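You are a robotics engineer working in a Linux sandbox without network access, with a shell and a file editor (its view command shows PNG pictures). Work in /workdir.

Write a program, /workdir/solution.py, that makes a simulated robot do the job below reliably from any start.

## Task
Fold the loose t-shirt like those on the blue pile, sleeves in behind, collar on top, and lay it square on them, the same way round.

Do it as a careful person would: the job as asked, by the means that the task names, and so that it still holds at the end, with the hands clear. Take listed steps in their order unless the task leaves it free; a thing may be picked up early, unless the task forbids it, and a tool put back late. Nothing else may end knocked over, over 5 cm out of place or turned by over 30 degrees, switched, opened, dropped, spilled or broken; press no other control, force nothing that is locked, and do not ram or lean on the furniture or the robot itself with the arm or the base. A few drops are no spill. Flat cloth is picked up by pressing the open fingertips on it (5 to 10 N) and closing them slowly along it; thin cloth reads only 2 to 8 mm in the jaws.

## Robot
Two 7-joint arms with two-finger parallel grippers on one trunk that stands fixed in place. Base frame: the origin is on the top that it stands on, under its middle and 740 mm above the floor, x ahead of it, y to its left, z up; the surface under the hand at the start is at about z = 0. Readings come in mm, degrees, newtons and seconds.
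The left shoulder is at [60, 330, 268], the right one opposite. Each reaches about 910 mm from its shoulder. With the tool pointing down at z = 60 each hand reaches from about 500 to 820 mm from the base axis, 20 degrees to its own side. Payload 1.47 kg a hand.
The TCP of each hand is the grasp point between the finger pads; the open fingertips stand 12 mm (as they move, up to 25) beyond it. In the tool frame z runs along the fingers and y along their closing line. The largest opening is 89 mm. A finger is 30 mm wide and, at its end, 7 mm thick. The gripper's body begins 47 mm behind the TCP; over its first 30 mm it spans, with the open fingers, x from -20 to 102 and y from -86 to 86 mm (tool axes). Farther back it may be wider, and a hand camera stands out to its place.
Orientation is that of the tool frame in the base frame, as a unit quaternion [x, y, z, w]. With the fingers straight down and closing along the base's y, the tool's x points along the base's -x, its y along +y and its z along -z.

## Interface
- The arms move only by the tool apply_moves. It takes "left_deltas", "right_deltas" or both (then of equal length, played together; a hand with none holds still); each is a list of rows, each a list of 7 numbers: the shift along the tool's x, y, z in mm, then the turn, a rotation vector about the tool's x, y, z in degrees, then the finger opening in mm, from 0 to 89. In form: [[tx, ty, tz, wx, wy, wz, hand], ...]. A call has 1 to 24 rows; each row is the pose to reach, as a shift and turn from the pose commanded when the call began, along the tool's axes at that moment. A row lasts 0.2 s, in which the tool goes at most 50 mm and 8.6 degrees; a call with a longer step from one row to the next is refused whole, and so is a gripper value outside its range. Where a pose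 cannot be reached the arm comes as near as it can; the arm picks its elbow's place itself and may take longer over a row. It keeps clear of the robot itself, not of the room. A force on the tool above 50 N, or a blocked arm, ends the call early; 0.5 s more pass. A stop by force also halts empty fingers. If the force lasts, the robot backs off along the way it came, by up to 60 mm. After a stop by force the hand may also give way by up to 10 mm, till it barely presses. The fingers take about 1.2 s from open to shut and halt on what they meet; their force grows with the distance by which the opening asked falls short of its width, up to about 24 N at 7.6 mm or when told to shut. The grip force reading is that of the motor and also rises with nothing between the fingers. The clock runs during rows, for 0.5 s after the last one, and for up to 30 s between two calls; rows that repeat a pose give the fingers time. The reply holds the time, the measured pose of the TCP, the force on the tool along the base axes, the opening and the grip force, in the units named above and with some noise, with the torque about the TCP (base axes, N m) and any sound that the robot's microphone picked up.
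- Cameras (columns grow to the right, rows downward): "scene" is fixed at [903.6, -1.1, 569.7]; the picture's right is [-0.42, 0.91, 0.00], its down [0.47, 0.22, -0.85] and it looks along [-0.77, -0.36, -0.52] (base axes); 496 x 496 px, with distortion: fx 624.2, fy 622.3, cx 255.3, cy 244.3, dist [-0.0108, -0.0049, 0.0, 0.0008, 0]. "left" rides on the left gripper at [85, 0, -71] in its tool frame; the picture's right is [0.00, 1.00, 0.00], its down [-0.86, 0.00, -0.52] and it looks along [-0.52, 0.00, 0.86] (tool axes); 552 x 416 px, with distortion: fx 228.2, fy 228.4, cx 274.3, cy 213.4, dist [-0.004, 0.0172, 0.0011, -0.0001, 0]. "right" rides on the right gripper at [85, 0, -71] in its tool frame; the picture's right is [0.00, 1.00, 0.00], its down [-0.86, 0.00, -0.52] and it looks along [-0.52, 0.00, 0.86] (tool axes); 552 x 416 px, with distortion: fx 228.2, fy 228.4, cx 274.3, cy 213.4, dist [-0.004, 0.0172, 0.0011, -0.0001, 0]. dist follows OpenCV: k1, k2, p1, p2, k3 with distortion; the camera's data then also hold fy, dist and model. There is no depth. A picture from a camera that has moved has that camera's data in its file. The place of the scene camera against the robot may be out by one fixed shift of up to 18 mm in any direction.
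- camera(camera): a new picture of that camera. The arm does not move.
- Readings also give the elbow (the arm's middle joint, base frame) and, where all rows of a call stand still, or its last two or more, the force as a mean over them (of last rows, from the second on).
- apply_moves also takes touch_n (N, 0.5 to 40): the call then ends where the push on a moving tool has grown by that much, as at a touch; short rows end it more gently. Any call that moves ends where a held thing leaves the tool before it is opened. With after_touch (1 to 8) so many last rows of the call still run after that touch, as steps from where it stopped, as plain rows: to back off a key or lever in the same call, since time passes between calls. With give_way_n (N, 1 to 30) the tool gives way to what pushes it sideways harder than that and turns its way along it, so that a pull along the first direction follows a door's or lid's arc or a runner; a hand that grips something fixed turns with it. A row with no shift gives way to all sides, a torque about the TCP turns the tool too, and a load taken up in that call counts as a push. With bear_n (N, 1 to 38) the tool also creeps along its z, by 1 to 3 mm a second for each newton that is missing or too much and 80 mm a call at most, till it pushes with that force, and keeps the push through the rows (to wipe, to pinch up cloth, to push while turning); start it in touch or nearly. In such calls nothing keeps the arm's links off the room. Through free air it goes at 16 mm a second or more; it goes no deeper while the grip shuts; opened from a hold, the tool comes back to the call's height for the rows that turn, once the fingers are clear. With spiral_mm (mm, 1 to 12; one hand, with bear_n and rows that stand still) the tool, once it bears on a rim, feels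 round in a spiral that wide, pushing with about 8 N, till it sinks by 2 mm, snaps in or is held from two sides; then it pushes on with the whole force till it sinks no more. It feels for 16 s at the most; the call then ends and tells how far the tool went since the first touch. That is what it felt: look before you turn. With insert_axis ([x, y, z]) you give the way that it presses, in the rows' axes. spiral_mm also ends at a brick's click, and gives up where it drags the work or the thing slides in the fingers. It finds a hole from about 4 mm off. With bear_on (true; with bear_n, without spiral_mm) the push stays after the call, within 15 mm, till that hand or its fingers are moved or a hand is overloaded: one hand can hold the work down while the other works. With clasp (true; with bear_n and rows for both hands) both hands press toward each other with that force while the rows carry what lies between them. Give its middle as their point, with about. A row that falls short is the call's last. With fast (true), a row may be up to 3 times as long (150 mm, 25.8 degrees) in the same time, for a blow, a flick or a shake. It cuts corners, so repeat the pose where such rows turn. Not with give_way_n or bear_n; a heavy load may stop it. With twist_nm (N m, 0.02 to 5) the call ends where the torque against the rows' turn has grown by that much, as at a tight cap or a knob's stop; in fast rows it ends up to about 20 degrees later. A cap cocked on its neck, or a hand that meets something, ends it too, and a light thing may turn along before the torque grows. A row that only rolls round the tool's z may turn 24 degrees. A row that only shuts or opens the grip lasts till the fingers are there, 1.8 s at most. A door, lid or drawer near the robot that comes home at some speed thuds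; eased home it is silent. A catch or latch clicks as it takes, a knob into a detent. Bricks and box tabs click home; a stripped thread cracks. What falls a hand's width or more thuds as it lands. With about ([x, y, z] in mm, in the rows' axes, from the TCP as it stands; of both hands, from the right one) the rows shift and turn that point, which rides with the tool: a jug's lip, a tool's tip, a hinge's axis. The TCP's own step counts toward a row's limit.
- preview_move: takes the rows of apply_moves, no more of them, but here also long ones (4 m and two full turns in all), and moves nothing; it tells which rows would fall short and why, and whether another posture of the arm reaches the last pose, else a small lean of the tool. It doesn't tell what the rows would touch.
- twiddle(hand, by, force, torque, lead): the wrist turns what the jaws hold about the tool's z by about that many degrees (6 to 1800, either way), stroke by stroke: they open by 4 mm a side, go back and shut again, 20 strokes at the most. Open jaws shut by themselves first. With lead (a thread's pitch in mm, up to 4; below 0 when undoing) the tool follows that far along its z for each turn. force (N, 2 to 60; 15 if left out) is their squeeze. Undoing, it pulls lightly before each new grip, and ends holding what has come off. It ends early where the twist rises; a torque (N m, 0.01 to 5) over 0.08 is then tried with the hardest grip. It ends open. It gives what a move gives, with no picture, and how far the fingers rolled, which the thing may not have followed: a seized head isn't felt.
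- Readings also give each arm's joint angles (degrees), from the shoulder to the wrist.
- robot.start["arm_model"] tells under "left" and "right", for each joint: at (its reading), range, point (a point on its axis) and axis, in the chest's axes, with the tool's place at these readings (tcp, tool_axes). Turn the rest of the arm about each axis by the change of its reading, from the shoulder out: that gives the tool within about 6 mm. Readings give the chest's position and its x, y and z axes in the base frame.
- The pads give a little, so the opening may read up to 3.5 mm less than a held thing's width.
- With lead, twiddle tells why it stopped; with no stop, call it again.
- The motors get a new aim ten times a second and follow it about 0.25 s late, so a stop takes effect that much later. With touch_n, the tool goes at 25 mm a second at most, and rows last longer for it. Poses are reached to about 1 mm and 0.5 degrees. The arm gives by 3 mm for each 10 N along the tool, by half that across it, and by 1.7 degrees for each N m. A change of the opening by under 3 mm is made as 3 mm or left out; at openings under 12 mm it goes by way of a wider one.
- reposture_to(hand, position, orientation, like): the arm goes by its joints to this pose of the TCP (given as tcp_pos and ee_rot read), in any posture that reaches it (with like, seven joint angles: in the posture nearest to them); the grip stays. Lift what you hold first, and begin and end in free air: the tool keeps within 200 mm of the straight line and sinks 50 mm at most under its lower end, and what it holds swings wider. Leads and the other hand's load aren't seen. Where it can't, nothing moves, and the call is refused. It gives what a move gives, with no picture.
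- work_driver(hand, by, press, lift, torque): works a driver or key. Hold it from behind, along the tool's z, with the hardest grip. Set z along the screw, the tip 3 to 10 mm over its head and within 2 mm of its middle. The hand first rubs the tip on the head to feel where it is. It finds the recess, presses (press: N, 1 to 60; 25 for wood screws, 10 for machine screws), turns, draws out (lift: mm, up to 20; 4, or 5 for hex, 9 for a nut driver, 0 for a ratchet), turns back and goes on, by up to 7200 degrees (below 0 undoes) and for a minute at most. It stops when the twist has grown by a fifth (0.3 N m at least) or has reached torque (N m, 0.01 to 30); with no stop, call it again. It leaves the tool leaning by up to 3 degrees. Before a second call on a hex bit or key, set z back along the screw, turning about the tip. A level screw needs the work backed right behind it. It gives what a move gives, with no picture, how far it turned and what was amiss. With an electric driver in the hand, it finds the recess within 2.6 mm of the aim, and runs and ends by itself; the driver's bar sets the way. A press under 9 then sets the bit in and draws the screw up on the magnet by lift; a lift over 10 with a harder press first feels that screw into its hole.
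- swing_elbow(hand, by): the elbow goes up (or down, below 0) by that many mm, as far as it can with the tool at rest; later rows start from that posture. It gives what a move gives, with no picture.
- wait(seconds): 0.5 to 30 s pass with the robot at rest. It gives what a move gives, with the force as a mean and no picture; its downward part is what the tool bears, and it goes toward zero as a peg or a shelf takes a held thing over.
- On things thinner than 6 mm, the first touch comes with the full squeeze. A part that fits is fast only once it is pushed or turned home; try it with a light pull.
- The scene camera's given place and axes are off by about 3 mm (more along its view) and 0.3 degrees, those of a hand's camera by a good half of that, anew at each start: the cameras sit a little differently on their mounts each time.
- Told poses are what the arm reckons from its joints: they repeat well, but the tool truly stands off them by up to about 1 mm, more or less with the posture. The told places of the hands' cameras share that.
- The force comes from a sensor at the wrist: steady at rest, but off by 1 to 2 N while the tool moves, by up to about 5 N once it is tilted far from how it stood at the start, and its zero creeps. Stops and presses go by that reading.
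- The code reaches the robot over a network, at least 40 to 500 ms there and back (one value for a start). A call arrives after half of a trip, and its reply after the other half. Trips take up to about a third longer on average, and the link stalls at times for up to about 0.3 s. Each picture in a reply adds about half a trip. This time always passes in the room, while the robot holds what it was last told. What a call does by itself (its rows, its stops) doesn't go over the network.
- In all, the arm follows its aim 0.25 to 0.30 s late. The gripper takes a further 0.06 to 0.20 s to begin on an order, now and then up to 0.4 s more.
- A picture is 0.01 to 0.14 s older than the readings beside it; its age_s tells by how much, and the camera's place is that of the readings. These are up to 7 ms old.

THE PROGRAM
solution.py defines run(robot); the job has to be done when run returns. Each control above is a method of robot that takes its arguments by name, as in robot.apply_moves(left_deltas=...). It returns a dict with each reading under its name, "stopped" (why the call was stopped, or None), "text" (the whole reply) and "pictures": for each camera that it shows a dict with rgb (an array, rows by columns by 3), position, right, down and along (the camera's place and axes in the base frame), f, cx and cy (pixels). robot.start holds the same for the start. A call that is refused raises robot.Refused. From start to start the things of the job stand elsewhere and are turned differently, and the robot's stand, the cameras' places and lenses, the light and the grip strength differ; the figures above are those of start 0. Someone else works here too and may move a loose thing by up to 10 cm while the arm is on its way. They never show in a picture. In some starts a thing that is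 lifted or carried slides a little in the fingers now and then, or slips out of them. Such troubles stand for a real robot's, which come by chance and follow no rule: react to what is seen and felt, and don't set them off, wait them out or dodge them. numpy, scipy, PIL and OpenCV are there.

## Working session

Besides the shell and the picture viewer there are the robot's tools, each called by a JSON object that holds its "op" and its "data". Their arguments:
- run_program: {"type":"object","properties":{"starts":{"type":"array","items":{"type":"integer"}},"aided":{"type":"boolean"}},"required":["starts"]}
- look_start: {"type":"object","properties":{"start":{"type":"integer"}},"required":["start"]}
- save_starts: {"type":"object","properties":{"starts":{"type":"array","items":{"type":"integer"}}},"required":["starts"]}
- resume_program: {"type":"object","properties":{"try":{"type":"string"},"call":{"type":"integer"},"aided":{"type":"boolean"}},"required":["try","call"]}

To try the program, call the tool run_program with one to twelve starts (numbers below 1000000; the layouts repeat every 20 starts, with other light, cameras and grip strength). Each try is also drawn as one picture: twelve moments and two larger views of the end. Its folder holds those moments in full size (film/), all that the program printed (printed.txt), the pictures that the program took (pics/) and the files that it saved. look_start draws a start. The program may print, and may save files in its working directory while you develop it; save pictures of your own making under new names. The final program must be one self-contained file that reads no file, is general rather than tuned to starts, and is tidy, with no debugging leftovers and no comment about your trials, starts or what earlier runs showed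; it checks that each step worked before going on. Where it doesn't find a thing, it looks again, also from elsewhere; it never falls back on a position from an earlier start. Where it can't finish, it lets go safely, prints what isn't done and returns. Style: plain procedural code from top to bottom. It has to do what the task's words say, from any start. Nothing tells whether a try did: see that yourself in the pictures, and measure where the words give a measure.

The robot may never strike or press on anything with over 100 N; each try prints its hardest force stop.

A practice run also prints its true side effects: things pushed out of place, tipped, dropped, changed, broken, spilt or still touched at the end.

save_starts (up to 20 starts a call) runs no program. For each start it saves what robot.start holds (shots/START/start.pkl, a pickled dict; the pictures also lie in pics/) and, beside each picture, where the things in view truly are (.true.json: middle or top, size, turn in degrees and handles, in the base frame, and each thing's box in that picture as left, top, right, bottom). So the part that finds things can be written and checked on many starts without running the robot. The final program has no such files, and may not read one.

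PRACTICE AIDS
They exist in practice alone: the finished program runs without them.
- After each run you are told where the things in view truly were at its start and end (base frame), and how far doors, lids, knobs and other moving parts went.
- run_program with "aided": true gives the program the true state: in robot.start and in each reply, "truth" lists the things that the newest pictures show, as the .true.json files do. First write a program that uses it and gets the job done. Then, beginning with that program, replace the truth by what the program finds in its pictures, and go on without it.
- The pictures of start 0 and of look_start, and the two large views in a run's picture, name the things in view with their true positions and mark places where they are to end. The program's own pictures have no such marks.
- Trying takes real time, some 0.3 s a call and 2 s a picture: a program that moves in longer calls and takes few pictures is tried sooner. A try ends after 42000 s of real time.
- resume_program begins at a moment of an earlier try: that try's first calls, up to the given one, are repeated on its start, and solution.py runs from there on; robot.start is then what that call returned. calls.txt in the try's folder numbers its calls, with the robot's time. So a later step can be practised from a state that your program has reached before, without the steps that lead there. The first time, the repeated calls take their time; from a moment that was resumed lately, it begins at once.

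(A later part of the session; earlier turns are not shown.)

View /workdir/dev/v.png

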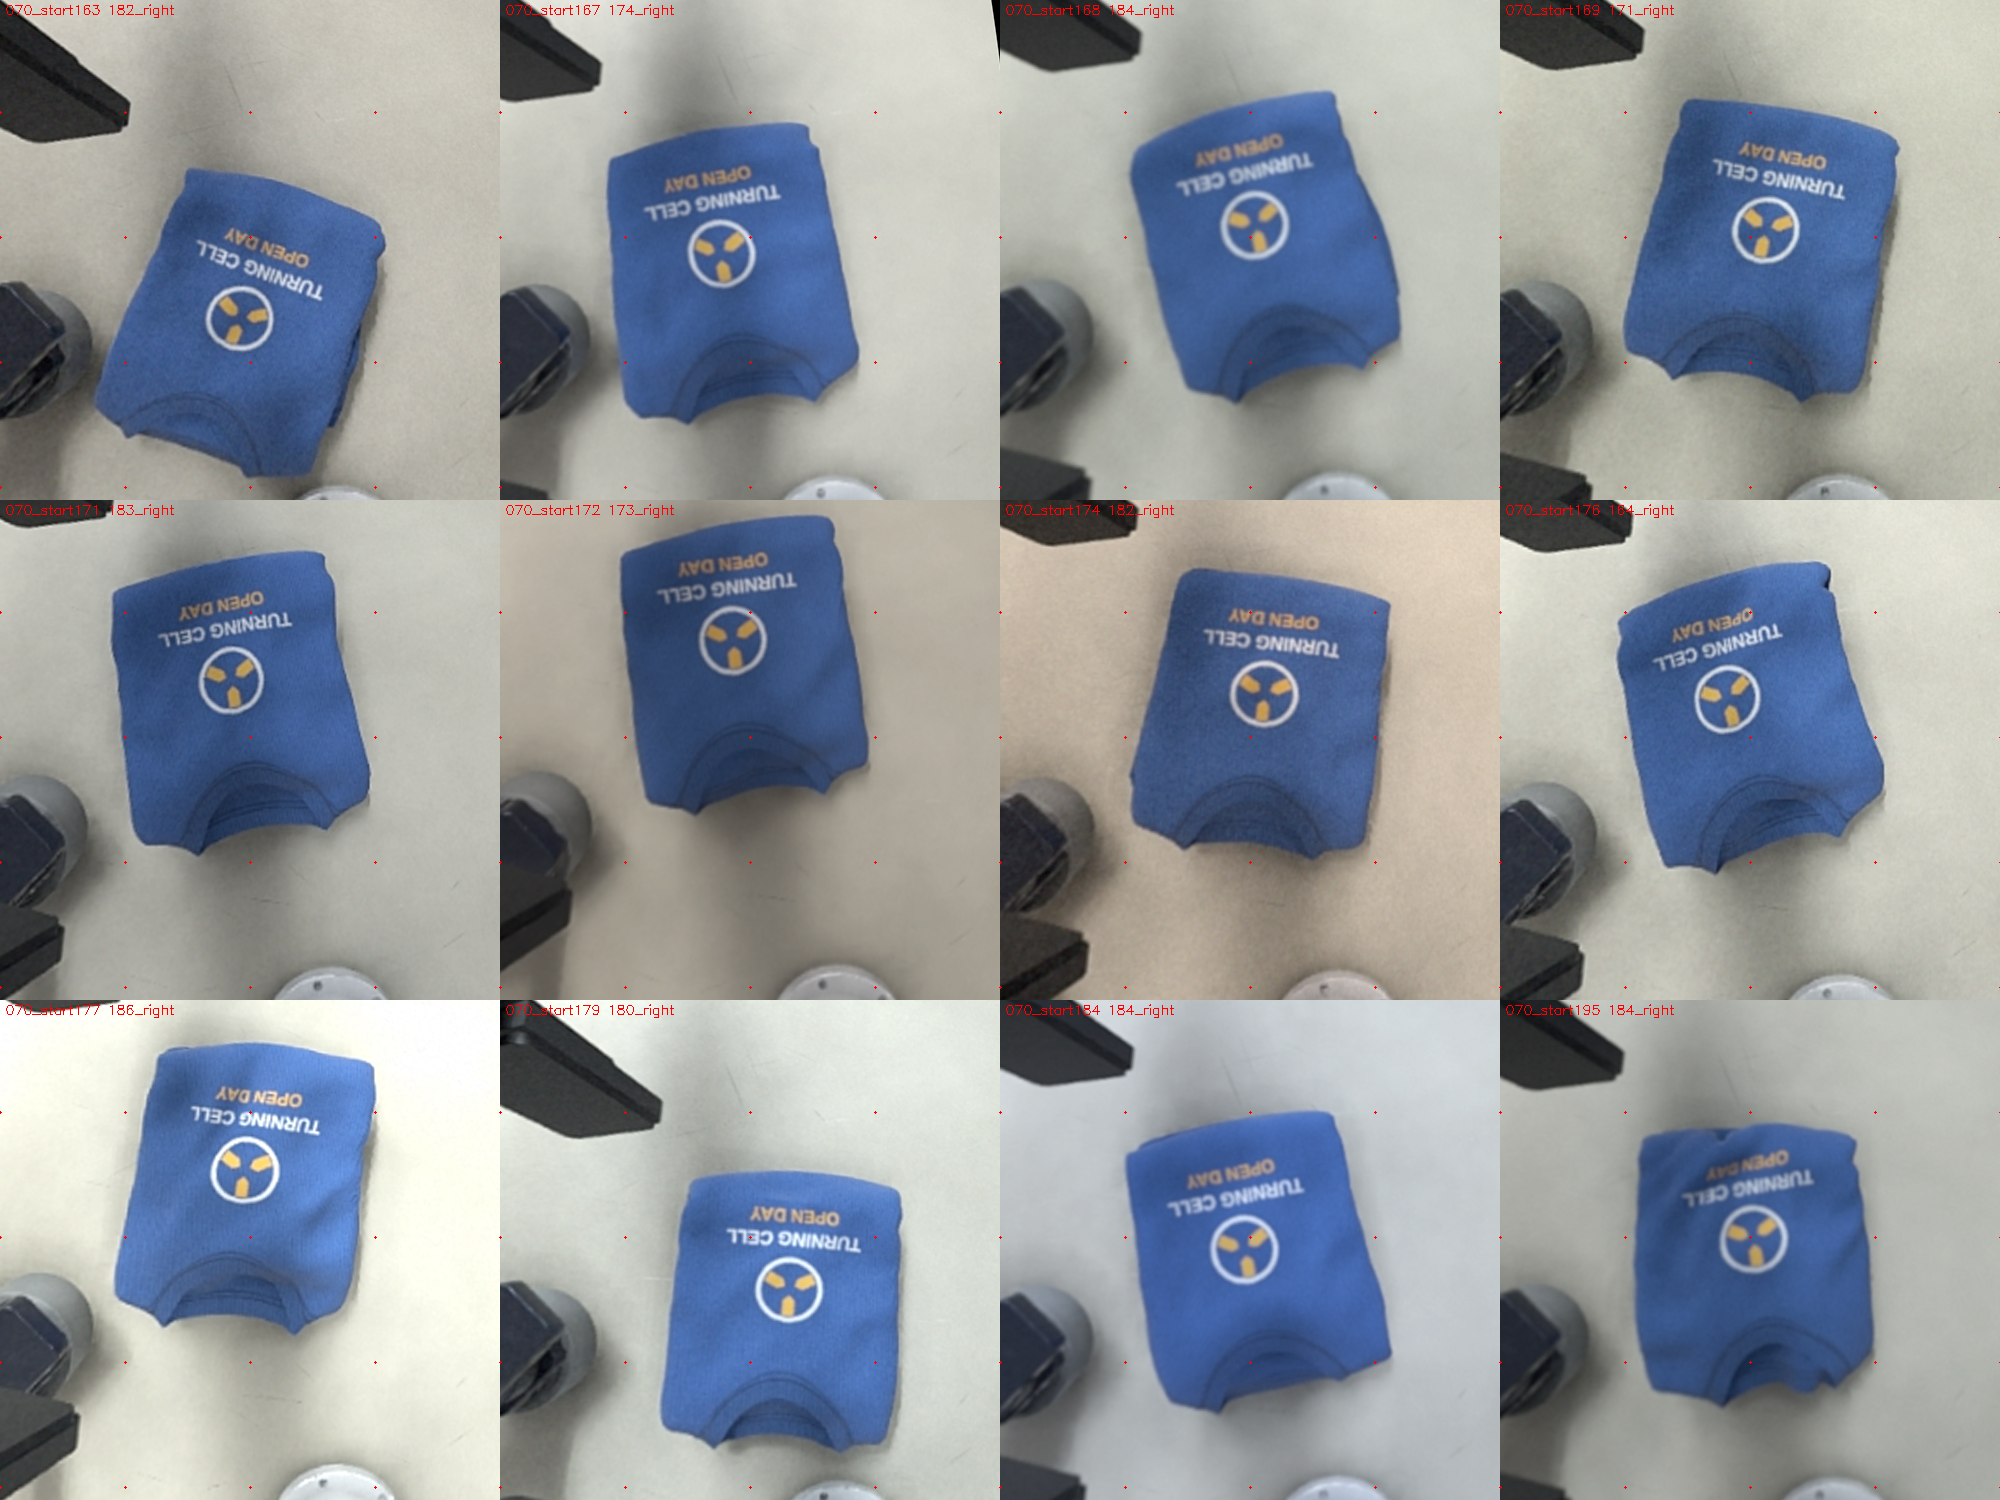

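```bash
cd /workdir && cat dev/tr.py; python3 dev/tr.py <<'E'
163 162 -114 125 -190 68 -114 47 -160 33 159 -115 116
167 181 -70 161 -149 92 -122 114 -163 43 169 -75 143
168 218 -76 206 -170 141 -145 156 -176 43 202 -85 150
169 219 -82 170 -147 122 -90 123 -145 43 209 -87 123
171 230 -37 213 -130 134 -90 163 -132 43 223 -43 143
172 254 -18 222 -107 171 -85 182 -106 43 244 -24 142
174 237 -61 186 -143 149 -95 146 -132 43 225 -58 122
176 228 -44 224 -136 143 -112 161 -141 43 221 -50 147
177 247 -35 212 -94 158 -69 149 -105 43 232 -38 126
179 195 -129 148 -211 107 -154 111 -203 43 183 -129 131
184 205 -80 183 -161 135 -141 135 -176 37 205 -79 145
195 205 -80 164 -191 116 -87 147 -175 47 196 -86 134
E
cat runs/070_start195/printed.txt; grep -n "" runs/070_start195/calls.txt | sed -n 1,80p | cut -c1-170
```

```text
"""stdin: lines 'start cx cy  h1x h1y h2x h2y  nx ny nz  px py turn' -> in the pile's frame"""
import sys,numpy as np
for l in sys.stdin:
    v=[float(x) for x in l.split()]
    if not v: continue
    h=np.radians(v[-1]-90);al=np.array([np.cos(h),np.sin(h)]);ac=np.array([al[1],-al[0]]);p=np.array(v[-3:-1])
    f=lambda i:tuple(int(round(x)) for x in ((np.array(v[i:i+2])-p)@ac,(np.array(v[i:i+2])-p)@al))
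    print(int(v[0]),'centre',f(1),'hem',f(3),f(5),'neck',f(7),int(v[9]))
163 centre (0, 3) hem (53, -63) (-41, -81) neck (-9, -120) 33
167 centre (7, 11) hem (38, -64) (-33, -84) neck (9, -103) 43
168 centre (9, 16) hem (46, -72) (-23, -82) neck (6, -102) 43
169 centre (1, 11) hem (29, -65) (-45, -75) neck (2, -104) 43
171 centre (2, 9) hem (44, -75) (-43, -91) neck (6, -107) 43
172 centre (4, 11) hem (34, -79) (-20, -93) neck (2, -103) 43
174 centre (9, 9) hem (51, -78) (-9, -84) neck (21, -106) 43
176 centre (3, 9) hem (49, -70) (-32, -94) neck (-1, -109) 43
177 centre (6, 14) hem (34, -49) (-18, -78) neck (5, -107) 43
179 centre (8, 9) hem (39, -80) (-31, -74) neck (9, -103) 43
184 centre (1, -1) hem (29, -80) (-22, -91) neck (-2, -120) 37
195 centre (2, 11) hem (53, -96) (-55, -58) neck (30, -97) 47
Looking again: the right hand holds no cloth
Done: the shirt lies folded on the pile, at most 9 mm over its edges.
1:1 2.7 s reposture_to
2:2 7.3 s reposture_to
3:3 7.4 s camera
4:4 11.8 s reposture_to
5:5 11.9 s camera
6:6 13.4 s reposture_to
7:7 13.5 s camera
8:8 14.9 s reposture_to
9:9 14.9 s camera
10:10 19.3 s reposture_to
11:11 19.4 s camera
12:12 23.0 s apply_moves
13:13 23.1 s camera
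14:14 24.1 s apply_moves
15:15 25.6 s apply_moves
16:16 32.4 s apply_moves
17:17 36.4 s apply_moves
18:18 39.6 s apply_moves
19:19 40.8 s apply_moves
20:20 42.3 s reposture_to
21:21 42.4 s camera
22:22 46.5 s apply_moves
23:23 46.5 s camera
24:24 47.6 s apply_moves
25:25 49.0 s apply_moves
26:26 51.2 s apply_moves
27:27 54.1 s apply_moves
28:28 55.8 s apply_moves
29:29 57.4 s reposture_to
30:30 57.5 s camera
31:31 60.7 s apply_moves
32:32 60.8 s camera
33:33 61.9 s apply_moves
34:34 63.3 s apply_moves
35:35 65.8 s apply_moves
36:36 68.1 s apply_moves
37:37 72.1 s apply_moves
38:38 73.4 s apply_moves
39:39 75.7 s reposture_to
40:40 75.8 s camera
41:41 79.0 s apply_moves
42:42 79.0 s camera
43:43 80.1 s apply_moves
44:44 81.4 s apply_moves
45:45 88.2 s apply_moves
46:46 91.6 s apply_moves
47:47 95.2 s apply_moves
48:48 96.4 s apply_moves
49:49 97.8 s reposture_to
50:50 97.9 s camera
51:51 101.1 s apply_moves
52:52 101.2 s camera
53:53 102.2 s apply_moves
54:54 103.5 s apply_moves
55:55 110.3 s apply_moves
56:56 112.5 s apply_moves
57:57 116.0 s apply_moves
58:58 117.7 s apply_moves
59:59 119.7 s reposture_to
60:60 119.8 s camera
61:61 123.4 s apply_moves
62:62 126.3 s apply_moves
63:63 128.6 s apply_moves
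64:64 130.9 s apply_moves
65:65 133.9 s apply_moves
66:66 135.9 s apply_moves
67:67 138.3 s apply_moves
68:68 140.6 s apply_moves
69:69 143.6 s apply_moves
70:70 145.8 s apply_moves
71:71 147.4 s apply_moves
72:72 149.6 s apply_moves
73:73 151.9 s reposture_to
74:74 152.0 s camera
75:75 155.4 s apply_moves
76:76 156.7 s apply_moves
77:77 159.6 s apply_moves
78:78 160.7 s apply_moves
79:79 161.9 s apply_moves
80:80 163.4 s reposture_to
```

View /workdir/runs/070_start163/film.png

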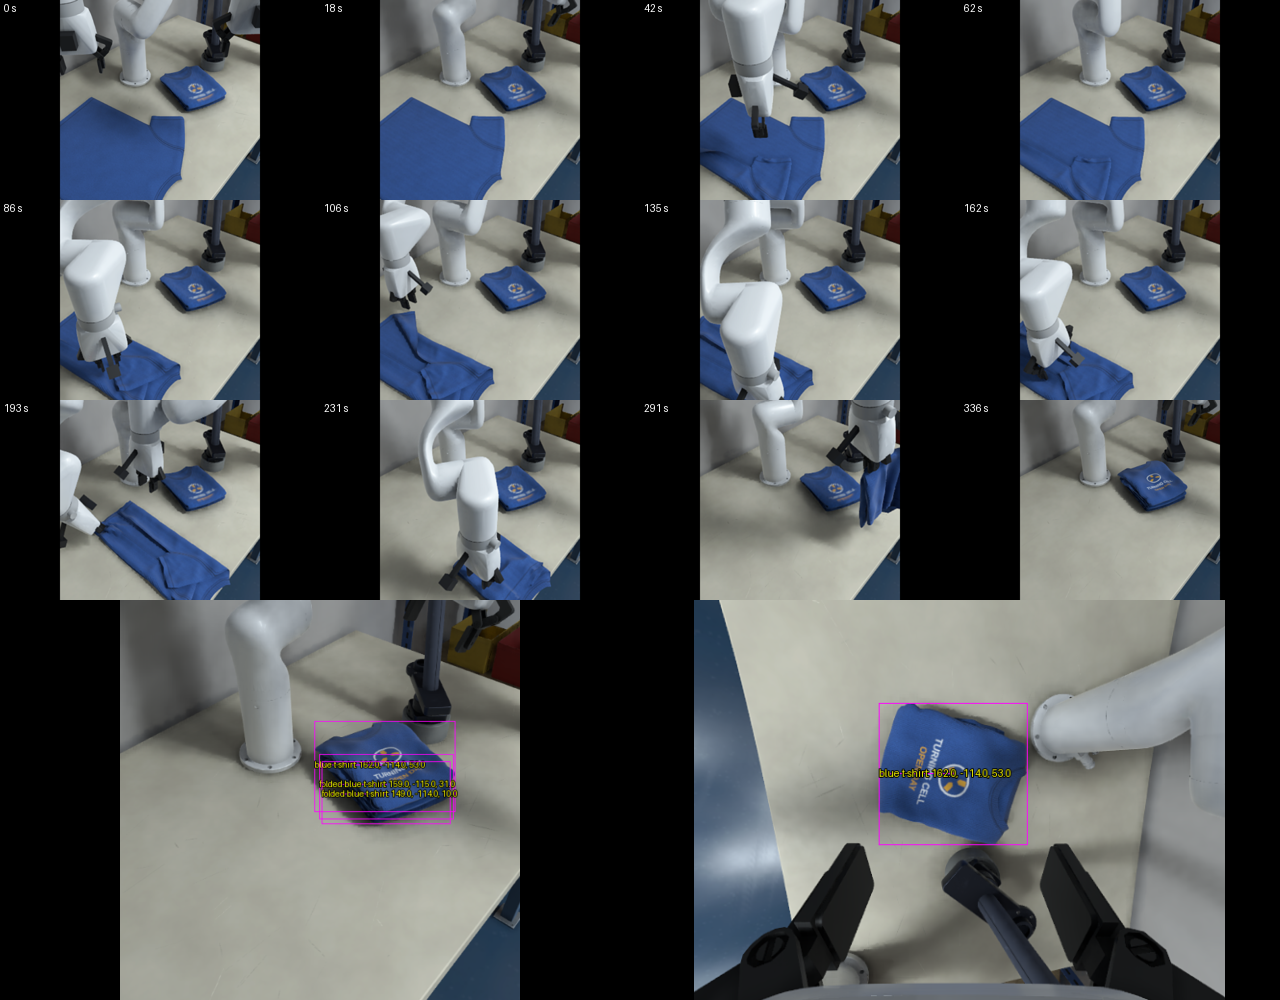

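View /workdir/runs/070_start195/film.png

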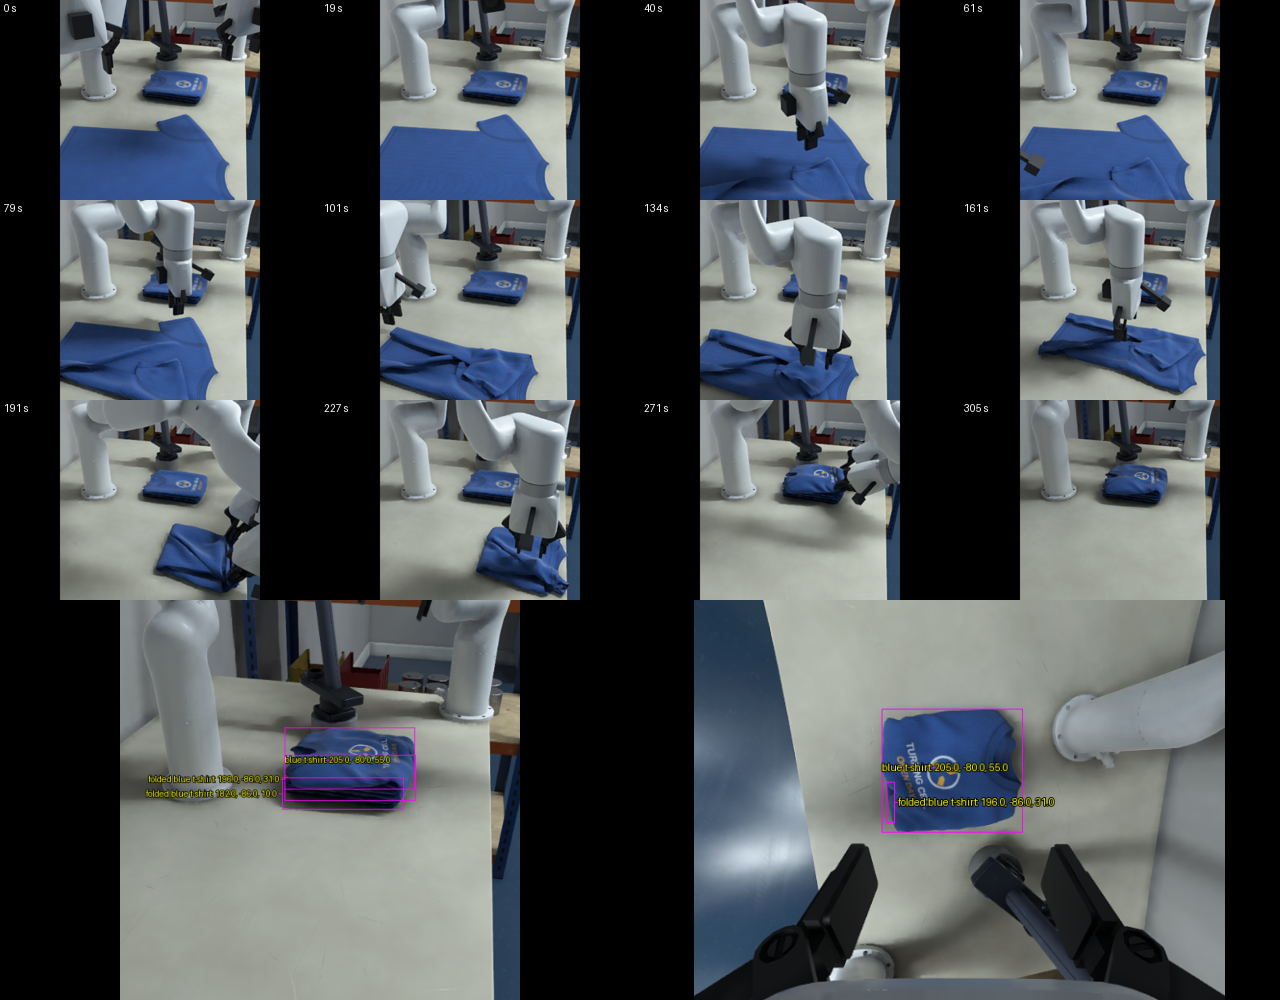

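```bash
cd /workdir && ls runs/070_start195/pics | grep -v json | tr '\n' ' '; echo; ls -d runs/*start{15,35,55,75,95,115,135,155,175,195} 2>/dev/null; python3 dev/w.py 070_195:zR4 zR6 zR8 zR10 zR12 zR14 zR15 zR16 zR19 zR20 cols=4 s=0.9
```

```text
000_left.png 000_right.png 000_scene.png 004_right.png 006_right.png 009_right.png 011_right.png 014_right.png 016_right.png 027_right.png 030_right.png 038_right.png 041_right.png 051_right.png 054_right.png 064_right.png 067_right.png 077_right.png 095_right.png 103_right.png 106_right.png 114_left.png 126_right.png 143_right.png 146_right.png 153_left.png 159_right.png 161_right.png 182_right.png 184_right.png 
runs/030_start115
runs/032_start115
runs/033_start115
runs/034_start115
runs/037_start115
runs/040_start115
runs/057_start155
runs/059_start155
runs/060_start155
runs/061_start155
runs/062_start155
runs/063_start175
runs/070_start195
```

View /workdir/dev/v.png

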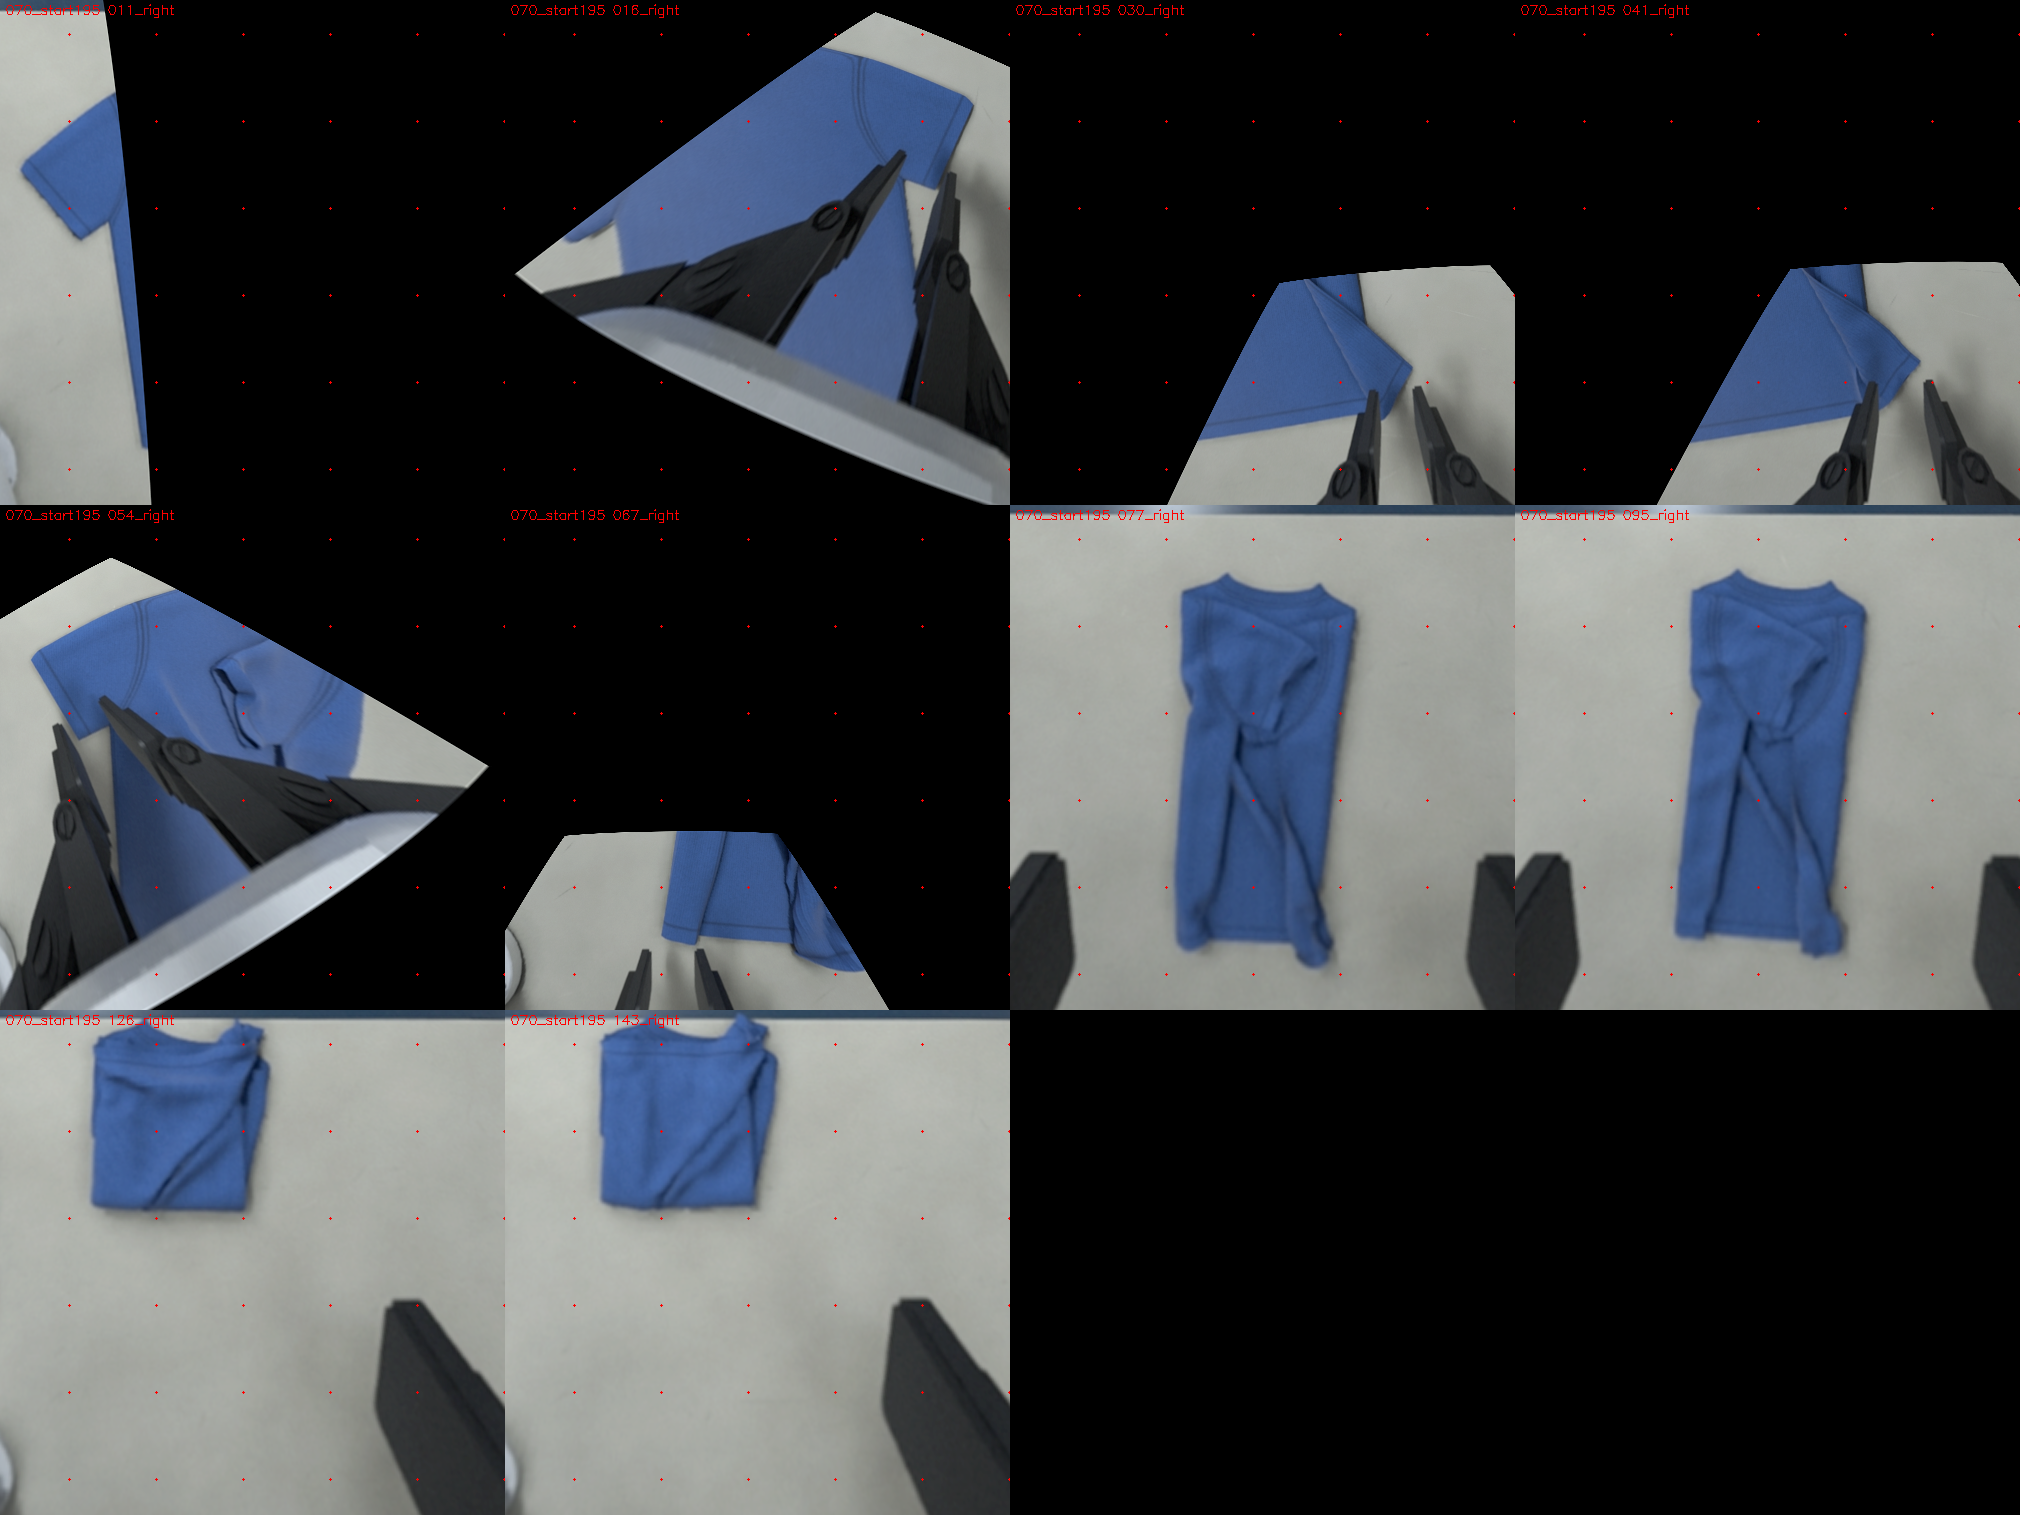

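```bash
cd /workdir && python3 dev/w.py 070_195:z027 z038 z051 z064 063_160:zR7 zR9 zR11 zR13 cols=4 s=0.95; cat runs/063_start160/printed.txt; ls runs/063_start160/pics | grep -v json | tr '\n' ' '
```

```text
Looking again: the right hand holds no cloth
Done: the shirt lies folded on the pile, at most 10 mm over its edges.
000_left.png 000_right.png 000_scene.png 004_right.png 006_right.png 009_right.png 011_right.png 014_right.png 016_right.png 027_right.png 029_right.png 038_right.png 041_right.png 051_right.png 054_right.png 064_right.png 073_right.png 076_right.png 086_right.png 103_right.png 112_right.png 116_right.png 123_left.png 135_right.png 153_right.png 156_right.png 163_left.png 168_right.png 171_right.png 190_right.png 192_right.png 
```

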